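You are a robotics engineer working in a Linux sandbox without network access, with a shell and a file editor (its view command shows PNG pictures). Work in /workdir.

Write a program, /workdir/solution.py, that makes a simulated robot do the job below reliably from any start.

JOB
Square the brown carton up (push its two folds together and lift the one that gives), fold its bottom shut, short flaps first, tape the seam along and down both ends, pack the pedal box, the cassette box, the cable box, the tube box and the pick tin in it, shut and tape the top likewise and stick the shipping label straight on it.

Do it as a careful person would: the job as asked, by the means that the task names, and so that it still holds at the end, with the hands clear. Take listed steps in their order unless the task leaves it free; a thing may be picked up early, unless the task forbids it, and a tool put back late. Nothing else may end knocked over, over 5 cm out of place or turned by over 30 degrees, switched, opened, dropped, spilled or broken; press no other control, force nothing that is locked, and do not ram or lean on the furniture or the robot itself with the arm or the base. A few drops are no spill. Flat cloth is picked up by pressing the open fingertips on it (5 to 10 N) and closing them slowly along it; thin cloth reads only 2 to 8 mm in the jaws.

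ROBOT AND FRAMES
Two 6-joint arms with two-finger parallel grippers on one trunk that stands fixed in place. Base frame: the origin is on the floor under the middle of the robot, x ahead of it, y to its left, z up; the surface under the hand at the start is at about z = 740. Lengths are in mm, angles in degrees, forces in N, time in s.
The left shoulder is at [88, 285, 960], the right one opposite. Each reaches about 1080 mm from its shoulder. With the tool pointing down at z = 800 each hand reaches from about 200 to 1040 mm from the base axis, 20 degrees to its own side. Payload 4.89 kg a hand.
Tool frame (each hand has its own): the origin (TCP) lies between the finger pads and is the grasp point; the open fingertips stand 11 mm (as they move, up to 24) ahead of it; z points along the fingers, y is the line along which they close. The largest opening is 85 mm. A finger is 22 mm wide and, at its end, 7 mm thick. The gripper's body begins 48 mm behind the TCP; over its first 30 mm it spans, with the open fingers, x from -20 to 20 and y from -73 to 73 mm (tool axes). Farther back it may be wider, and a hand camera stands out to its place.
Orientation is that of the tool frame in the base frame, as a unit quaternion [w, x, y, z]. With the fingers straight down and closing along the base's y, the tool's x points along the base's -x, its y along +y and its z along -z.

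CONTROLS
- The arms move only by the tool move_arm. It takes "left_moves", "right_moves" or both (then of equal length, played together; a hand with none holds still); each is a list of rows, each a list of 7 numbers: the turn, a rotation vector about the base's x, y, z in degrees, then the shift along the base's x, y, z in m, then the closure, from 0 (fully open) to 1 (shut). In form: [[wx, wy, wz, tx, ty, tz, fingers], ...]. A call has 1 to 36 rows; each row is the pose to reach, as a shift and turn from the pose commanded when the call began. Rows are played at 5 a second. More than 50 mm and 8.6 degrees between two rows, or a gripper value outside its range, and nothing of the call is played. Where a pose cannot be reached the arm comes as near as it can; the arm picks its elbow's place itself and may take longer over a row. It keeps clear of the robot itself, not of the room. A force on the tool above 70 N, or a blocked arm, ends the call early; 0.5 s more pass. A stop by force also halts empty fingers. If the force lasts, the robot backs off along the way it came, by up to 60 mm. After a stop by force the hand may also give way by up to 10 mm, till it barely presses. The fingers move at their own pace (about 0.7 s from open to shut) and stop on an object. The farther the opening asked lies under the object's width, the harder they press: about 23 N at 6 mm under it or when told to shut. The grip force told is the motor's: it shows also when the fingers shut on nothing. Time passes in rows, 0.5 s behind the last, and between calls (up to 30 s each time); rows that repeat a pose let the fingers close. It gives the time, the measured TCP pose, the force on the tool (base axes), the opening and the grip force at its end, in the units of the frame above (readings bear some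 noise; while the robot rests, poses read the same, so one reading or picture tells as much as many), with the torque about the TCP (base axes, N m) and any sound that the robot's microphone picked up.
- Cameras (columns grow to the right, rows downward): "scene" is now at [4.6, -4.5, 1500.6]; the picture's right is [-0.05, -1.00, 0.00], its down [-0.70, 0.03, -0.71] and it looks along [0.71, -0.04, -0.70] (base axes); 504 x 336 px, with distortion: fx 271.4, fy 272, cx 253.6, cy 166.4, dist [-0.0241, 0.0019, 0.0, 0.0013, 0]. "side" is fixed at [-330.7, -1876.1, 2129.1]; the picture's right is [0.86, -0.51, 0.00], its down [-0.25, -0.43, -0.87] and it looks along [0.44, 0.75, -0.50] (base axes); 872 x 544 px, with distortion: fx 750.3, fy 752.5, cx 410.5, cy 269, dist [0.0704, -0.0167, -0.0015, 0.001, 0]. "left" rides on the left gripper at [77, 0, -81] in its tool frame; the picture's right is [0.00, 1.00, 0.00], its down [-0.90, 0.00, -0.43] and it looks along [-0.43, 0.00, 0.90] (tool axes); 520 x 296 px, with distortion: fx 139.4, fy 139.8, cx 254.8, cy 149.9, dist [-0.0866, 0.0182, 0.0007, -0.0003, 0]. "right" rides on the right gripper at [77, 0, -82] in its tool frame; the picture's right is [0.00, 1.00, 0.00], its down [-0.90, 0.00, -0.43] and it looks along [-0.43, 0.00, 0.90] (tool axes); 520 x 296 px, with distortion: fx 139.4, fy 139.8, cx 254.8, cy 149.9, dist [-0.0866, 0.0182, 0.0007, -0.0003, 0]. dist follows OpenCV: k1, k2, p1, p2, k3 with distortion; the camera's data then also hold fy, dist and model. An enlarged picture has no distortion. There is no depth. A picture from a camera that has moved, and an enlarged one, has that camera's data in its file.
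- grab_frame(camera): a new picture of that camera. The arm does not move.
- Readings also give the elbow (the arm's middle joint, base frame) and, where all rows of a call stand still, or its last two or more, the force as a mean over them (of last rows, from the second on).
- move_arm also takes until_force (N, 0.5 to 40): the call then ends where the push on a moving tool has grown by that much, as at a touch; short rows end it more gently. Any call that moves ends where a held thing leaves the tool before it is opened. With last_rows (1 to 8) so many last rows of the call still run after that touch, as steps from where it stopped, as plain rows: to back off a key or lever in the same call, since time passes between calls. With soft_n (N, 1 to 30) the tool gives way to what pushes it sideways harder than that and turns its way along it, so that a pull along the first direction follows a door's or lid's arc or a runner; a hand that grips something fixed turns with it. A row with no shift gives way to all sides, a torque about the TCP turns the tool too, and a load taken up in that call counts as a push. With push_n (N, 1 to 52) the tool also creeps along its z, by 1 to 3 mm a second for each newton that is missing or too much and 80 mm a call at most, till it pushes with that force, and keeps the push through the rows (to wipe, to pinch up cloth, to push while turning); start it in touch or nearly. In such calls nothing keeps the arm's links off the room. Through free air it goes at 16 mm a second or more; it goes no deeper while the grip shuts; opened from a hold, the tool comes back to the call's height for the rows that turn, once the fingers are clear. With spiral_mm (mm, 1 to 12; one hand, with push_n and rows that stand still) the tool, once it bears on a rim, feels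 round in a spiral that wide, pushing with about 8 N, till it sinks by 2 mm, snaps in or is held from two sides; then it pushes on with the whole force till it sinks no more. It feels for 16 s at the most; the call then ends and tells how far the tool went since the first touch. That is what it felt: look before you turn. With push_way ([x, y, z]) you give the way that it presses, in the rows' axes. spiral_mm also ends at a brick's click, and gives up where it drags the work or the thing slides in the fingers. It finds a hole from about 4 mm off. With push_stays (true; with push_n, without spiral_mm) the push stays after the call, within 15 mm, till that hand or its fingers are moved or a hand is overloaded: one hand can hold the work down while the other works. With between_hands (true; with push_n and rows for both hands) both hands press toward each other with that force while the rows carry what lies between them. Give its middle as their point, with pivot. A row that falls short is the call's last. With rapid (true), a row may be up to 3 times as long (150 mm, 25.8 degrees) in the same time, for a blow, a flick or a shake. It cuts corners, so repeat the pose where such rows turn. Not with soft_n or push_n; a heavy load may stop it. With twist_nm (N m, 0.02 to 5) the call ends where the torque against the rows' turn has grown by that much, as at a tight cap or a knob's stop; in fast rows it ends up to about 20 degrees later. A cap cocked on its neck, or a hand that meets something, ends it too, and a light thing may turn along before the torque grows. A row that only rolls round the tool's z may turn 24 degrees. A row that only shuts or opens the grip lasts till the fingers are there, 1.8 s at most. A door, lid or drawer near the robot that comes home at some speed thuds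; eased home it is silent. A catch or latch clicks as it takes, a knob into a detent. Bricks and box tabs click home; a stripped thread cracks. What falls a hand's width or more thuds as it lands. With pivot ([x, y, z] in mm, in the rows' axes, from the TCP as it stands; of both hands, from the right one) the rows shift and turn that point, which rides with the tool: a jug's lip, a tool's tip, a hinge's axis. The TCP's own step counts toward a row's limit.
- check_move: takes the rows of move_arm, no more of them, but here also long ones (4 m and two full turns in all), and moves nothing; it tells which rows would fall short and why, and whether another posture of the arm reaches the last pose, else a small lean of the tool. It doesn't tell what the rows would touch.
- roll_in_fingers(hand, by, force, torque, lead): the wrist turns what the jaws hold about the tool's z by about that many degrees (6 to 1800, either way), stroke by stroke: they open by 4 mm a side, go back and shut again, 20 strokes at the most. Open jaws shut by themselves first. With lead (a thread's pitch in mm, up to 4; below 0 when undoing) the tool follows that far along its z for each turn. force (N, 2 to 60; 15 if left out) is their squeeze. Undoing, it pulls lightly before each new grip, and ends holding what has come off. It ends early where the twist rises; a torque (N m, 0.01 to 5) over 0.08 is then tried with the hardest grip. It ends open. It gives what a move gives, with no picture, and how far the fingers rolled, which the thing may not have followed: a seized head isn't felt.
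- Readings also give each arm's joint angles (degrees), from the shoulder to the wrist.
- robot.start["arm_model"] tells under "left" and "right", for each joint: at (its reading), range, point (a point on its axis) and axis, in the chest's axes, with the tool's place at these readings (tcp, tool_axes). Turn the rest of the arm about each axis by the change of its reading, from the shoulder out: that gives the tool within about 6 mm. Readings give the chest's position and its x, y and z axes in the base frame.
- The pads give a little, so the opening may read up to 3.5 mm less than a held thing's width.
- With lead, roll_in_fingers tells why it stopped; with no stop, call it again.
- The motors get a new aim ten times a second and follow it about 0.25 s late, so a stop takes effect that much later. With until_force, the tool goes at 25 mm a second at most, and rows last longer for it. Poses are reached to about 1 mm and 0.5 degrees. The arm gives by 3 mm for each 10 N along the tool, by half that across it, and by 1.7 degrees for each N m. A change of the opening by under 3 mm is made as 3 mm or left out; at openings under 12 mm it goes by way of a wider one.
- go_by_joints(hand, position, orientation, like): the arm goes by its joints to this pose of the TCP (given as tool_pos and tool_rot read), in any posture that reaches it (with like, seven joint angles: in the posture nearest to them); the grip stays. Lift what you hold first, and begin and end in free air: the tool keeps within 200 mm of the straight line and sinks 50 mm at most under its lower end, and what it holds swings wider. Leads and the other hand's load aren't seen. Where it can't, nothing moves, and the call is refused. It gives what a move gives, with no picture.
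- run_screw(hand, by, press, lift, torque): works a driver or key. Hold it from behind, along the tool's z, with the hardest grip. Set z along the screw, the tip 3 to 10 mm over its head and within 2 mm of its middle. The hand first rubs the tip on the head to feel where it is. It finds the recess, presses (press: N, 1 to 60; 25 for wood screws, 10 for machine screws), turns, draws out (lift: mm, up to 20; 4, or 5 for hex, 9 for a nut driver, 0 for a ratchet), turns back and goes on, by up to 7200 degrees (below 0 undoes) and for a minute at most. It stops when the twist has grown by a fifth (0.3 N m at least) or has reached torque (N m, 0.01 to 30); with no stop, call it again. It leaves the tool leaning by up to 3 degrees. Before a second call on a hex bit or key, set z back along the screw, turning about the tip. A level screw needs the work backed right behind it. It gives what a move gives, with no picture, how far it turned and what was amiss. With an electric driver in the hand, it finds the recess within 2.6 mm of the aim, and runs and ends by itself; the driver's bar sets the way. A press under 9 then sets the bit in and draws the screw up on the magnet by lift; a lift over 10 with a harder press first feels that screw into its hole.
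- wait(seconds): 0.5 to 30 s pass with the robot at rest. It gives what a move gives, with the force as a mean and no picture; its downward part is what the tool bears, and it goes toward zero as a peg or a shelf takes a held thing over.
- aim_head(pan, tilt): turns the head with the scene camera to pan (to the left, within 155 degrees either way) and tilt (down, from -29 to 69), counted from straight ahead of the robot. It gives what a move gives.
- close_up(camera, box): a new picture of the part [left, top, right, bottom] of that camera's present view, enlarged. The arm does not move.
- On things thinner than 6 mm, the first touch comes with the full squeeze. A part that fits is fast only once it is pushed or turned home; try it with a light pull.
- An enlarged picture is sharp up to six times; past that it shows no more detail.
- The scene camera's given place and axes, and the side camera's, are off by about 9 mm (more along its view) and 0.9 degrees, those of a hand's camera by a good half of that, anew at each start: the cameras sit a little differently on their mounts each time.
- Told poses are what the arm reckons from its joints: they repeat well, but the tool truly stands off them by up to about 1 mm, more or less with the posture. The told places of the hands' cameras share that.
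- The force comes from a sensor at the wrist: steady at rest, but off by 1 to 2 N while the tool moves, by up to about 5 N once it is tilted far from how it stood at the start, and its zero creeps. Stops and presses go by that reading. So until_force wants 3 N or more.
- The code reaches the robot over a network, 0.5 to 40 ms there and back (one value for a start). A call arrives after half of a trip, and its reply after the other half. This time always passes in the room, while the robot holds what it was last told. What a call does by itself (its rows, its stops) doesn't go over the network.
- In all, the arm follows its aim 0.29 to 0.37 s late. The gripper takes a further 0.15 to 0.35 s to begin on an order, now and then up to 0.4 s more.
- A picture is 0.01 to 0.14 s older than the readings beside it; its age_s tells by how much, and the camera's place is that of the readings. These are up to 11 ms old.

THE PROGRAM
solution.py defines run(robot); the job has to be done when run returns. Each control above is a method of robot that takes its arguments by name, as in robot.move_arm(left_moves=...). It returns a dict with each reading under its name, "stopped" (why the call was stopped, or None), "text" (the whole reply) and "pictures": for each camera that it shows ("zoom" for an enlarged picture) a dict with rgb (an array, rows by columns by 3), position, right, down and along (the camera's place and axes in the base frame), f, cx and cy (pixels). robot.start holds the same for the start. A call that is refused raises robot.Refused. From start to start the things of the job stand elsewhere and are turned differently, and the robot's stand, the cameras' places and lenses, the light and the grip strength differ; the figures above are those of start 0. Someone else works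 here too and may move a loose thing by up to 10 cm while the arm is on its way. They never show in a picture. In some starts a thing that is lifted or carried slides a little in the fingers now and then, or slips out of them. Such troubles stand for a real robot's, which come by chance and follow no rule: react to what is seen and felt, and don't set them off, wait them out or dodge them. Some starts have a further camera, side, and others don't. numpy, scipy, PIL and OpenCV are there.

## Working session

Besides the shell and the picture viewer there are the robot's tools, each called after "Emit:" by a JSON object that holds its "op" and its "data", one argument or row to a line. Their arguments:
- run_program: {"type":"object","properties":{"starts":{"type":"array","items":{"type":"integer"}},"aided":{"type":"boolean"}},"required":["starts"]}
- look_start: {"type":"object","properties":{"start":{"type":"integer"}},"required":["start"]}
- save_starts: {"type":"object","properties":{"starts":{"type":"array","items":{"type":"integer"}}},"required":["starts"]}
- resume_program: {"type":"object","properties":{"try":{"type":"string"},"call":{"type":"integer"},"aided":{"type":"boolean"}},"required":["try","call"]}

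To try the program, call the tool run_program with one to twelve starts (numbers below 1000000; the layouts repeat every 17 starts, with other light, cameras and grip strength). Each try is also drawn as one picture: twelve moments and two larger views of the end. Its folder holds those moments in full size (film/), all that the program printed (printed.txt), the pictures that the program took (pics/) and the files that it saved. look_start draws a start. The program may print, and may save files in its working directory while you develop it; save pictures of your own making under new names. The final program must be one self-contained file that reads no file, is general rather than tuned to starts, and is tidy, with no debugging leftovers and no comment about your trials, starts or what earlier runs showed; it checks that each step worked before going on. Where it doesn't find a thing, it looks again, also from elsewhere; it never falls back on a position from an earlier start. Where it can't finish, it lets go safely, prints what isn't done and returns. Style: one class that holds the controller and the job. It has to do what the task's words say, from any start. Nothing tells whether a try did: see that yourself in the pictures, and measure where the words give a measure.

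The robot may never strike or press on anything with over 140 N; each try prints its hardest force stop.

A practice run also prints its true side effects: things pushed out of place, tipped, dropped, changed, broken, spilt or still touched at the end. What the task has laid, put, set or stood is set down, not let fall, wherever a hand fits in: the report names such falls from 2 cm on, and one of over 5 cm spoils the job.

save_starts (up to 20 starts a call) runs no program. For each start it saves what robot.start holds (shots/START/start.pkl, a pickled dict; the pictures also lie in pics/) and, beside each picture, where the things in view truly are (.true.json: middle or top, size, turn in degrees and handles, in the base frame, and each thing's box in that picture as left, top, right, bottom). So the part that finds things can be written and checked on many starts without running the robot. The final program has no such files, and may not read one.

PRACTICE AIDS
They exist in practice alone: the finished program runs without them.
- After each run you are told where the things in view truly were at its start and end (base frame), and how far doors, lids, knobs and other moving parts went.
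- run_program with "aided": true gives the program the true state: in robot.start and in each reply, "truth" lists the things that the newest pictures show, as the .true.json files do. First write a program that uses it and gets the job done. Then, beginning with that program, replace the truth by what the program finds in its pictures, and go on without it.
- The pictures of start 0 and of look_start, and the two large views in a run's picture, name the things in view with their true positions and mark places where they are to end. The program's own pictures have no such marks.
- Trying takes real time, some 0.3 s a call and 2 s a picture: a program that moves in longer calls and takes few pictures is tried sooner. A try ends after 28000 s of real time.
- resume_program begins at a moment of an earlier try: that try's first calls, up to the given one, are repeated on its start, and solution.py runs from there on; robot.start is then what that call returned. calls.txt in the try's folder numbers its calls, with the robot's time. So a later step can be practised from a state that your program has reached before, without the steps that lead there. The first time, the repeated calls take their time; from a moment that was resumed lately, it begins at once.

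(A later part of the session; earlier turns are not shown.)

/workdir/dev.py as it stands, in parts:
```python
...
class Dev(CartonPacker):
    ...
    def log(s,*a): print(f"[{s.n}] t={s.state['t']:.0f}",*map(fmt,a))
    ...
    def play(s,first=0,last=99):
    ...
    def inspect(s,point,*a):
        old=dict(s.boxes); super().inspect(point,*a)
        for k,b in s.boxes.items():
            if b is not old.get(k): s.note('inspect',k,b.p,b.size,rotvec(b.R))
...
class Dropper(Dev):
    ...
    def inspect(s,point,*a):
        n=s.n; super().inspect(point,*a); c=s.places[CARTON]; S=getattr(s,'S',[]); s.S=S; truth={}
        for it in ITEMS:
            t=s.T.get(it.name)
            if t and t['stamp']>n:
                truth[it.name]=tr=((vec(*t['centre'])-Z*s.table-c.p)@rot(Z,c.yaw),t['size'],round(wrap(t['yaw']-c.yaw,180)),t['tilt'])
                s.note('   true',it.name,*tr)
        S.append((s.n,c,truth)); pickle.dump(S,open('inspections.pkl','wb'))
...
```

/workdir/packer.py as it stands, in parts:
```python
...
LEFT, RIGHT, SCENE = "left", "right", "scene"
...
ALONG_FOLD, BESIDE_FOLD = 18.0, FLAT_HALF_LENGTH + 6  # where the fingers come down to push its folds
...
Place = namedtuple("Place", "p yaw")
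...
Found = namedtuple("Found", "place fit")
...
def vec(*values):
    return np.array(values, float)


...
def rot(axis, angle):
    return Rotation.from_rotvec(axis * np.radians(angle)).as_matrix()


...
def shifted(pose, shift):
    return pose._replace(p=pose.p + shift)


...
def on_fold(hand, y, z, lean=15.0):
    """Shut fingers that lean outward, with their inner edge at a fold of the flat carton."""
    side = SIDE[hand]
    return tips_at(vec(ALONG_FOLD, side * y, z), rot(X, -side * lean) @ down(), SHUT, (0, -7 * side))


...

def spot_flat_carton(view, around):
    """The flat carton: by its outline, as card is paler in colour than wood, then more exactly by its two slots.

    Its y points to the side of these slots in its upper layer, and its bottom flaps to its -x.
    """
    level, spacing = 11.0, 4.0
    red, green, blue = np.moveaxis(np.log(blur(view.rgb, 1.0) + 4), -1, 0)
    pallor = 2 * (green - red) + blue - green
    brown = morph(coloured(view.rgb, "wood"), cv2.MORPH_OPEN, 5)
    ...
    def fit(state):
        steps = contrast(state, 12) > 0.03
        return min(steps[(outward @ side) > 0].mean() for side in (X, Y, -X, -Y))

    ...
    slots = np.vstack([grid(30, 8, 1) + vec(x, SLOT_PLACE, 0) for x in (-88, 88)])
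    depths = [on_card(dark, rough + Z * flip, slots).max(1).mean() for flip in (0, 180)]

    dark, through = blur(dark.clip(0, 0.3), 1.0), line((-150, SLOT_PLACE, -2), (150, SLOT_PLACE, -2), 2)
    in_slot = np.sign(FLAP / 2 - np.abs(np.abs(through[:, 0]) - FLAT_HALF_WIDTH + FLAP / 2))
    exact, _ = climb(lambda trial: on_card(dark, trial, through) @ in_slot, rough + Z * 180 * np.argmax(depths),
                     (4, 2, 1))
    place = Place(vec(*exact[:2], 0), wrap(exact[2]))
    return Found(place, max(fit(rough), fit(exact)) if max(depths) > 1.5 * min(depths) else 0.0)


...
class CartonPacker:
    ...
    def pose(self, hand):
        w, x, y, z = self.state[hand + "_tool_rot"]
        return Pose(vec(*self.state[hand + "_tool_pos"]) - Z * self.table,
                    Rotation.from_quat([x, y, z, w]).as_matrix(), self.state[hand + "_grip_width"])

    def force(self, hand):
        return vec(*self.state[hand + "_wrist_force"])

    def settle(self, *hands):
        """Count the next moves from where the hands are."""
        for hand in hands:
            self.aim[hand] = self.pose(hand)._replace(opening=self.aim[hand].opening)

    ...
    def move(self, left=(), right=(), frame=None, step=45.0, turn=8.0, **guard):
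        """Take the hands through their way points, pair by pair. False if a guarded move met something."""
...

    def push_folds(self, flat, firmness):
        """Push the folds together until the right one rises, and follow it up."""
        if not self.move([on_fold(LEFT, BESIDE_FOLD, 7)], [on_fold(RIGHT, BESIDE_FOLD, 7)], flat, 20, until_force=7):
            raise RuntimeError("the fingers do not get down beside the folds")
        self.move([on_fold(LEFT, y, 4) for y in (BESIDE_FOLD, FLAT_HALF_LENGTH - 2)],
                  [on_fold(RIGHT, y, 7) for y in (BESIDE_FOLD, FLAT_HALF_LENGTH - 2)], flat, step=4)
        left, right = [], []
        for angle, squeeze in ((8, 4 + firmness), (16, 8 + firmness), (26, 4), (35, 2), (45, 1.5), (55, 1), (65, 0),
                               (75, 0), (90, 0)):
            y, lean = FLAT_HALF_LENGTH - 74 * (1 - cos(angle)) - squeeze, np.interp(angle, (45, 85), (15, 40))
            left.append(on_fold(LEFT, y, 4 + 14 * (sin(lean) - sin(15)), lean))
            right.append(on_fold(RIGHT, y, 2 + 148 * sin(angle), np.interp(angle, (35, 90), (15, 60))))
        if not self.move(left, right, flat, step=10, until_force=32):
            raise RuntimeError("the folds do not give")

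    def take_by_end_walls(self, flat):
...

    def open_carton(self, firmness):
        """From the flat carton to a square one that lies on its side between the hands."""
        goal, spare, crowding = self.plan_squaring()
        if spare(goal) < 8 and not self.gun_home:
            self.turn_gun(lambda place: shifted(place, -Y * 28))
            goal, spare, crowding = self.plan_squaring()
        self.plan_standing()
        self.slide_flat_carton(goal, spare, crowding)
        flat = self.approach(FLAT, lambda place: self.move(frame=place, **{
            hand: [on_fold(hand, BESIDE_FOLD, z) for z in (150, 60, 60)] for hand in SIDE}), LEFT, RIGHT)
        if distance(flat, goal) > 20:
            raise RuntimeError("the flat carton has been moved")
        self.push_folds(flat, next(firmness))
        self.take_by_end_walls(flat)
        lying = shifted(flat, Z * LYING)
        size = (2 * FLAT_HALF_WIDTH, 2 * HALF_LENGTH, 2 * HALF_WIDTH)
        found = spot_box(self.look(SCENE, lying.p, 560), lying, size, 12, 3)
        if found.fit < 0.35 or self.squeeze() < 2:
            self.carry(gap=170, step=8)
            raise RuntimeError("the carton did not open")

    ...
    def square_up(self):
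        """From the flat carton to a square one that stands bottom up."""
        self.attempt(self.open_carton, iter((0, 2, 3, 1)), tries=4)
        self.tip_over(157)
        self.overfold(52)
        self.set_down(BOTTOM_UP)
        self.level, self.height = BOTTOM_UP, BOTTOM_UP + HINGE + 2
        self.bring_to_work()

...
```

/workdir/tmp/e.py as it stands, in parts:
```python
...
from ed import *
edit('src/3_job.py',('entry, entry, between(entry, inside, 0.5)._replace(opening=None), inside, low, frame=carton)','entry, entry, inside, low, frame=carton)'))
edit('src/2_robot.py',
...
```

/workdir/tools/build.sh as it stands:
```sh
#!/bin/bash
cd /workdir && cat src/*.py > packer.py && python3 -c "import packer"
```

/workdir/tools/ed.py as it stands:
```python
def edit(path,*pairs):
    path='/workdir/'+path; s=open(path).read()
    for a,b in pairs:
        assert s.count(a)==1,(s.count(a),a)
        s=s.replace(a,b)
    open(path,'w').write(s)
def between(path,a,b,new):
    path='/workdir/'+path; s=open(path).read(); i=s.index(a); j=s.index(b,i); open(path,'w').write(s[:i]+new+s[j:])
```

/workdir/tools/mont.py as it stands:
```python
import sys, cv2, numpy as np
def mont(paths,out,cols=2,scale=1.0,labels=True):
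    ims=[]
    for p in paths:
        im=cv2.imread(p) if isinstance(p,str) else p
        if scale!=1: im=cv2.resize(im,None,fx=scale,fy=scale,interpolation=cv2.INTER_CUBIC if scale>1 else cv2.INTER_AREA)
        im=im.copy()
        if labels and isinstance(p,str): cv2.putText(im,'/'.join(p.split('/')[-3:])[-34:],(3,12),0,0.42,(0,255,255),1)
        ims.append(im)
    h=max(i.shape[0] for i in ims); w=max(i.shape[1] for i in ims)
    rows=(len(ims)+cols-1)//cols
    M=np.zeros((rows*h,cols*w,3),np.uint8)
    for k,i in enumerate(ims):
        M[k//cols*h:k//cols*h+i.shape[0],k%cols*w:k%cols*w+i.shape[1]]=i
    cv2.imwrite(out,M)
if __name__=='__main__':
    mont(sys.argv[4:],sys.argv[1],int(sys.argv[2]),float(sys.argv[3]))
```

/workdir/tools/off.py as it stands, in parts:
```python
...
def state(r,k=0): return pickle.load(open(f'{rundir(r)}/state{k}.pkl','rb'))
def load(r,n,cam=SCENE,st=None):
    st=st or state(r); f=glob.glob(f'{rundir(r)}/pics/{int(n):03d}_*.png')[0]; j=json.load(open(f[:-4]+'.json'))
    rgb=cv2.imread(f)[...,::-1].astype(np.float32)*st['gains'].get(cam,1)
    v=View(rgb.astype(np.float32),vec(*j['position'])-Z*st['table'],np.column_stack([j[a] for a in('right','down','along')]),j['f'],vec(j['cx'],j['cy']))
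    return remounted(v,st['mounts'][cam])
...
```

```bash
cd /workdir
python3 - <<'E'
import sys; sys.path.insert(0,'tools')
from ed import edit
edit('src/3_job.py',
('''    def push_folds(self, flat, firmness):
        """Push the folds together until the right one rises, and follow it up."""
''','''    def push_folds(self, flat, firmness):
        """Push the folds together at the height of their creases until the right one rises, and follow it up."""
'''),
('''        if not self.move(left, right, flat, step=10, until_force=32):
            raise RuntimeError("the folds do not give")
''','''        for stage in (slice(2), slice(2, None)):
            if not self.move(left[stage], right[stage], flat, step=10, until_force=32):
                raise RuntimeError("the folds do not give")
'''),
('''    def open_carton(self, firmness):
        """From the flat carton to a square one that lies on its side between the hands."""
''','''    def open_carton(self, pushes):
        """From the flat carton to a square one that lies on its side between the hands."""
'''),
('''        self.push_folds(flat, next(firmness))
''','''        higher, firmness = next(pushes)
        self.push_folds(shifted(flat, Z * higher), firmness)
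'''),
('''iter((0, 2, 3, 1)), tries=4)''','''iter(((0, 0), (1, 2), (-1, 3), (0, 1))), tries=4)'''))
E
sh tools/build.sh && diff tmp/solution_121.py packer.py; grep -n "def placed" -A8 src/1_head.py; sed -n '/def steps/,$p' src/3_job.py
```

```text
1333c1333
<         """Push the folds together until the right one rises, and follow it up."""
---
>         """Push the folds together at the height of their creases until the right one rises, and follow it up."""
1344,1345c1344,1346
<         if not self.move(left, right, flat, step=10, until_force=32):
<             raise RuntimeError("the folds do not give")
---
>         for stage in (slice(2), slice(2, None)):
>             if not self.move(left[stage], right[stage], flat, step=10, until_force=32):
>                 raise RuntimeError("the folds do not give")
1365c1366
<     def open_carton(self, firmness):
---
>     def open_carton(self, pushes):
1377c1378,1379
<         self.push_folds(flat, next(firmness))
---
>         higher, firmness = next(pushes)
>         self.push_folds(shifted(flat, Z * higher), firmness)
1395c1397
<         self.attempt(self.open_carton, iter((0, 2, 3, 1)), tries=4)
---
>         self.attempt(self.open_carton, iter(((0, 0), (1, 2), (-1, 3), (0, 1))), tries=4)
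124:def placed(frame, pose):
125-    """A pose given in a thing's own frame, in the base frame."""
126-    if frame is None:
127-        return pose
128-    return Pose(None if pose.p is None else at(frame, pose.p),
129-                None if pose.R is None else rot(Z, frame.yaw) @ pose.R, pose.opening)
130-
131-
132-def completed(pose, before):
    def steps(self):
        return [("look the table over", lambda: self.attempt(self.survey)),
                ("square the carton up", self.square_up),
                ("fold the bottom shut", lambda: self.attempt(self.shut, 0)),
                ("tape the bottom", self.tape),
                ("turn the carton upright", self.turn_upright),
                ("pack the five things", self.pack),
                ("fold the top shut", lambda: self.attempt(self.shut, 40)),
                ("tape the top", self.tape),
                ("stick the label on", self.stick_label)]

    def work(self):
        steps = self.steps()
        for index, (_, step) in enumerate(steps):
            try:
                step()
            except Exception as trouble:
                print(f"Giving up: {trouble}. Not done: {'; '.join(name for name, _ in steps[index:])}.")
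                with suppress(RuntimeError):
                    self.release(LEFT, RIGHT)
                return
        print("The carton is packed, taped and labelled.")


def run(robot):
    CartonPacker(robot).work()
```

```bash
cd /workdir && cat > solution.py <<'E'
import sys; sys.path.insert(0,"/workdir")
from dev import *
class D(Dev):
    def move(s,*a,**k):
        r=super().move(*a,**k)
        if k.get('until_force')==32: s.log('push',r,s.force(LEFT),s.force(RIGHT),'table',s.table)
        return r
def run(robot):
    D(robot).play(0,1)
E
```

```text
(no output)
```

Emit:
{"op": "run_program", "data": {
  "starts": [142],
  "aided": true
}}

```text
start 142: the program ran to its end; ended at 118 s after 101 calls; force stops 0; side effects: none; picture: runs/133_start142/film.png
truly, at the start (base frame, mm): pedal box middle [823.0, 439.0, 764.0], turned -84.0 degrees; brown carton inside top [602.0, 55.0, 818.0], turned -71.0 degrees; cassette box middle [733.0, 435.0, 780.0], turned -89.0 degrees; cable box middle [637.0, 440.0, 759.0], turned -83.0 degrees; tube box middle [798.0, 326.0, 762.0], turned 1.0 degrees; pick tin middle [658.0, 326.0, 755.0], turned 7.0 degrees; shipping label middle [697.0, -521.0, 815.0], turned -63.0 degrees; brown carton back bottom flap middle [608.0, -102.0, 751.0], turned to 0.0 degrees (shut 90.0, open 0.0); brown carton right bottom flap middle [623.0, -134.0, 744.0], turned to -0.0 degrees (shut 90.0, open 0.0); brown carton back wall middle [692.0, -73.0, 751.0], turned to 178.0 degrees (shut 90.0, open 0.0); brown carton front bottom flap middle [560.0, 40.0, 742.0], turned to 0.0 degrees (shut 90.0, open 0.0); brown carton right wall middle [703.0, -107.0, 744.0], turned to 2.0 degrees (shut 90.0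, open 0.0); brown carton left bottom flap middle [552.0, 75.0, 748.0], turned to 0.0 degrees (shut 90.0, open 0.0); brown carton left wall middle [633.0, 102.0, 748.0], turned to 2.0 degrees (shut 90.0, open 0.0); brown carton back top flap middle [776.0, -45.0, 751.0], turned to 0.0 degrees (shut 90.0, open 0.0); brown carton right top flap middle [784.0, -79.0, 744.0], turned to -0.0 degrees (shut 90.0, open 0.0)
truly, at the end (base frame, mm): brown carton middle [646.0, -76.0, 866.0], turned -42.0 degrees; pedal box middle [823.0, 439.0, 764.0], turned -84.0 degrees; brown carton inside top [697.0, -19.0, 911.0], turned -42.0 degrees; cassette box middle [733.0, 435.0, 780.0], turned -89.0 degrees; cable box middle [637.0, 440.0, 759.0], turned -83.0 degrees; tube box middle [798.0, 326.0, 762.0], turned 1.0 degrees; pick tin middle [658.0, 326.0, 755.0], turned 7.0 degrees; shipping label middle [697.0, -521.0, 815.0], turned -63.0 degrees; label feeder middle [699.0, -520.0, 777.0], turned -63.0 degrees; white order tray middle [730.0, 395.0, 746.0], turned -87.0 degrees; red tape gun middle [682.0, -308.0, 769.0], turned 7.0 degrees
truly, parts that move: brown carton back bottom flap turns from 90 (shut) to 0 (open) degrees: 0 at the start, 0 to 0 on the way, 0 at the end; brown carton right bottom flap turns from 90 (shut) to 0 (open) degrees: -0 at the start, -0 to 4.3 on the way, 1.4 at the end; brown carton back wall turns from 90 (shut) to 0 (open) degrees: 178 at the start, 85.6 to 178 on the way, 91.4 at the end; brown carton front bottom flap turns from 90 (shut) to 0 (open) degrees: 0 at the start, 0 to 0 on the way, 0 at the end; brown carton right wall turns from 90 (shut) to 0 (open) degrees: 2 at the start, 2 to 94.4 on the way, 88.6 at the end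; brown carton left bottom flap turns from 90 (shut) to 0 (open) degrees: 0 at the start, 0 to 0 on the way, 0 at the end; brown carton left wall turns from 90 (shut) to 0 (open) degrees: 2 at the start, 2 to 94.4 on the way, 88.6 at the end; brown carton back top flap turns from 90 (shut) to 0 (open) degrees: 0 at the start, 0 to 0 on the way, 0 at the end
[64] t=44 MISS flat carton (670,-3,18.7) 0.34
[77] t=65 push True [-1.3 16.   0.5] [  0.1 -17.    1.6] table 738.2
[78] t=71 push True [-0.4  1.5  0.7] [-2.3 -6.8 -1. ] table 738.2
[89] STOP stopped in row 3 (right hand): the held thing left the tool; the commanded pose is now the measured one
[101] t=118 ALL DONE
```

```bash
cd /workdir && cat > solution.py <<'E'
import sys; sys.path.insert(0,"/workdir")
from dev import *
class D(Dev):
    def move(s,*a,**k):
        r=super().move(*a,**k)
        if k.get('until_force')==32: s.log('push',r,s.force(LEFT),s.force(RIGHT),'table',s.table)
        return r
def flat_from(s):
    L,R=s.pose(LEFT),s.pose(RIGHT); a,b=on_fold(LEFT,BESIDE_FOLD,7),on_fold(RIGHT,BESIDE_FOLD,7)
    d=L.p-R.p; yaw=np.degrees(np.arctan2(-d[0],d[1])); m=(L.p+R.p)/2-rot(Z,yaw)@((a.p+b.p)/2)
    s.table+=m[2]; s.settle(LEFT,RIGHT)
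    return Place(vec(*m[:2],0),yaw)
def run(robot):
    s=D(robot); flat=flat_from(s); s.push_folds(flat,0)
E
python3 - <<'E'
import sys; sys.path.insert(0,'tools')
from off import *
import inspect
st=state('133_start142')
src=inspect.getsource(packer.spot_flat_carton).replace("    return Found(place,","    print('rough',rough,fit(rough),'exact',exact,fit(exact),'depths',depths)\n    return Found(place,")
ns=dict(vars(packer)); exec(src,ns)
for n in (79,101,102):
    v=load('121_start142',n,SCENE,st); print(n,ns['spot_flat_carton'](v,vec(699,19,0)))
E
```

```text
rough [694.2  18.2   4.1] 0.9384615384615385 exact [698.5  18.8   2.9] 0.9468085106382979 depths [np.float32(0.41191202), np.float32(0.02429655)]
79 Found(place=Place(p=array([698.5,  18.8,   0. ]), yaw=np.float64(2.9375)), fit=np.float64(0.9468085106382979))
rough [668.2 -59.7  90.4] 0.07446808510638298 exact [672.2 -67.4  91.9] 0.07446808510638298 depths [np.float32(0.088581435), np.float32(0.023759667)]
101 Found(place=Place(p=array([672.2, -67.4,   0. ]), yaw=np.float64(91.875)), fit=np.float64(0.07446808510638298))
rough [668.4 -59.5  90.6] 0.07446808510638298 exact [675.4 -71.5  90.7] 0.02127659574468085 depths [np.float32(0.089392304), np.float32(0.023498433)]
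102 Found(place=Place(p=array([675.4, -71.5,   0. ]), yaw=np.float64(90.6875)), fit=np.float64(0.07446808510638298))
```

Emit:
{"op": "resume_program", "data": {
  "try": "121_start142",
  "call": 75
}}

```text
start 142: the program ran to its end; ended at 72 s after 4 calls; force stops 0; side effects: wj carton right is still touched; wj carton left is still touched; picture: runs/134_start142/film.png
truly, at the start (base frame, mm): pedal box middle [823.0, 439.0, 764.0], turned -84.0 degrees; brown carton inside top [602.0, 55.0, 818.0], turned -71.0 degrees; cassette box middle [733.0, 435.0, 780.0], turned -89.0 degrees; cable box middle [637.0, 440.0, 759.0], turned -83.0 degrees; tube box middle [798.0, 326.0, 762.0], turned 1.0 degrees; pick tin middle [658.0, 326.0, 755.0], turned 7.0 degrees; shipping label middle [697.0, -521.0, 815.0], turned -63.0 degrees; brown carton back bottom flap middle [608.0, -102.0, 751.0], turned to 0.0 degrees (shut 90.0, open 0.0); brown carton right bottom flap middle [623.0, -134.0, 744.0], turned to -0.0 degrees (shut 90.0, open 0.0); brown carton back wall middle [692.0, -73.0, 751.0], turned to 178.0 degrees (shut 90.0, open 0.0); brown carton front bottom flap middle [560.0, 40.0, 742.0], turned to 0.0 degrees (shut 90.0, open 0.0); brown carton right wall middle [703.0, -107.0, 744.0], turned to 2.0 degrees (shut 90.0, open 0.0); brown carton left bottom flap middle [552.0, 75.0, 748.0], turned to 0.0 degrees (shut 90.0, open 0.0); brown carton left wall middle [633.0, 102.0, 748.0], turned to 2.0 degrees (shut 90.0, open 0.0); brown carton back top flap middle [776.0, -45.0, 751.0], turned to 0.0 degrees (shut 90.0, open 0.0); brown carton right top flap middle [784.0, -79.0, 744.0], turned to -0.0 degrees (shut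 90.0, open 0.0)
truly, at the end (base frame, mm): brown carton middle [695.0, 17.0, 742.0], turned -87.0 degrees; pedal box middle [823.0, 439.0, 764.0], turned -84.0 degrees; brown carton inside top [651.0, 15.0, 819.0], turned -87.0 degrees; cassette box middle [733.0, 435.0, 780.0], turned -89.0 degrees; cable box middle [637.0, 440.0, 759.0], turned -83.0 degrees; tube box middle [798.0, 326.0, 762.0], turned 1.0 degrees; pick tin middle [658.0, 326.0, 755.0], turned 7.0 degrees; shipping label middle [697.0, -521.0, 815.0], turned -63.0 degrees; brown carton left wall middle [690.0, 130.0, 819.0], turned to 90.7 degrees (shut 90.0, open 0.0); brown carton right wall middle [701.0, -94.0, 820.0], turned to 90.7 degrees (shut 90.0, open 0.0); brown carton left top flap middle [775.0, 134.0, 819.0], turned to 0.0 degrees (shut 90.0, open 0.0); brown carton right top flap middle [786.0, -90.0, 820.0], turned to 0.0 degrees (shut 90.0, open 0.0); brown carton left bottom flap middle [605.0, 126.0, 819.0], turned to 0.0 degrees (shut 90.0, open 0.0); brown carton right bottom flap middle [616.0, -98.0, 820.0], turned to 0.0 degrees (shut 90.0, open 0.0); brown carton back wall middle [695.0, 19.0, 896.0], turned to 89.3 degrees (shut 90.0, open 0.0); brown carton front top flap middle [784.0, 21.0, 742.0], turned to 0.1 degrees (shut 90.0, open 0.0)
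truly, parts that move: brown carton back bottom flap turns from 90 (shut) to 0 (open) degrees: 0 at the start, 0 to 0 on the way, 0 at the end; brown carton right bottom flap turns from 90 (shut) to 0 (open) degrees: -0 at the start, -0 to -0 on the way, 0 at the end; brown carton back wall turns from 90 (shut) to 0 (open) degrees: 178 at the start, 89.3 to 178 on the way, 89.3 at the end; brown carton front bottom flap turns from 90 (shut) to 0 (open) degrees: 0 at the start, 0 to 0 on the way, 0 at the end; brown carton right wall turns from 90 (shut) to 0 (open) degrees: 2 at the start, 2 to 90.7 on the way, 90.7 at the end; brown carton left bottom flap turns from 90 (shut) to 0 (open) degrees: 0 at the start, 0 to 0 on the way, 0 at the end; brown carton left wall turns from 90 (shut) to 0 (open) degrees: 2 at the start, 2 to 90.7 on the way, 90.7 at the end; brown carton back top flap turns from 90 (shut) to 0 (open) degrees: 0 at the start, 0 to 0 on the way, 0 at the end
[3] t=66 push True [-2.6 24.1  1.9] [  0.  -23.9   1.6] table 738.4
[4] t=72 push True [-0.4  0.9  1.5] [-2.1 -7.4 -0.7] table 738.4
```

```bash
cd /workdir && sh tools/build.sh && cp packer.py solution.py && cp packer.py tmp/solution_135.py && md5sum solution.py && python3 -m pyflakes solution.py 2>&1 | head; awk 'length>120' solution.py | wc -l; grep -n -i -E "truth|aided|open\(|imwrite|pickle|debug|trial[s ]+[0-9]|start [0-9]|run [0-9]|layout|TODO" solution.py | head; grep -n "#" solution.py | grep -v -- "-----" | cut -c1-170; sed -n 1,18p solution.py; grep -n "print(" solution.py
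```

```text
b19c5cba381ccaaadf71dab6433c4c7b  solution.py
python3.13: No module named pyflakes
0
25:WRIST_BACK, WRIST_ASIDE = 242.0, 134.0  # the wrist, from the TCP and from the arm's plane
27:TRAVEL = 300.0  # the height at which the hands pass over everything
28:MIDDLE = np.array([730.0, 0.0, 0.0])  # of the part of the table that the arms reach
34:ALONG_FOLD, BESIDE_FOLD = 18.0, FLAT_HALF_LENGTH + 6  # where the fingers come down to push its folds
35:LYING, BOTTOM_UP, UPRIGHT = 78.0, 126.0, 52.5  # heights of the walls' middle
36:HINGE, LID = 47.0, 53.0  # the short flaps' hinges and the shut top, over the walls' middle
37:INNER_FLOOR, HEADROOM, OVER_FLAPS = 6.0, 96.0, 205.0  # heights in and over the upright carton
38:SPLAY = 38.0  # how far its near long flap stays bent outward
39:LOW_PITCH = -48.0  # of the hands before a quarter turn; any lower, and the wrists would touch the items
40:WORK_YAW = 50.0  # the carton's heading at which both arms reach all of its faces
42:# The tape gun's frame: origin in the handle, x toward the nose, z up as it lies on the table.
48:# Ranges of hue, each with its least saturation, once the wood is balanced to WOOD.
52:# The same for faces that are lit or glare: a range of hue and the least chroma.
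56:Item = namedtuple("Item", "name colour size depth")  # depth: how far the fingers reach down its sides
61:Pose = namedtuple("Pose", "p R opening", defaults=(None, None, None))  # None: stays as it is
64:Grasp = namedtuple("Grasp", "size grip")  # an item's size as it lies, and the hand's pose over the middle of its base
66:Sight = namedtuple("Sight", "spot span least_fit hand first")  # how to look for a thing, and at which y first
67:Load = namedtuple("Load", "name rest")  # a thing in the fingers, and the hand's pose that sets it back
68:Hold = namedtuple("Hold", "x y yaw level pitch gap")  # the carton between the two hands
945:        self.boxes = {}  # the items as seen from above, in the carton's frame
948:        self.level, self.height = 0.0, 0.0  # of the standing carton: its walls' middle and their top
1002:                # Fingers that only rested on something have come off it.
1017:            # A stop also relaxes a resting hand that presses on something.
1777:        # The tape sticks where the roller presses, so each face is felt for first. Corners are passed clear.
1791:        # Now the tape holds the flaps, and the left hand makes way and keeps the carton from sliding.
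1803:        # Tilting the gun brings its blade onto the tape.
"""Erect, tape, pack and label a carton with two arms.

Lengths are in mm, angles in degrees and forces in N. Heights count from the table top. The carton's
own frame has its origin on the table under its middle, x across the carton (away from the robot)
and y along its seam.
"""
import re
from collections import namedtuple
from contextlib import suppress
from functools import cache
from itertools import combinations, permutations, product

import cv2
import numpy as np
from scipy.ndimage import distance_transform_edt, map_coordinates
from scipy.optimize import least_squares
from scipy.spatial.transform import Rotation

1119:                print(f"Trying again: {trouble}.")
2049:                print(f"Giving up: {trouble}. Not done: {'; '.join(name for name, _ in steps[index:])}.")
2053:        print("The carton is packed, taped and labelled.")
```

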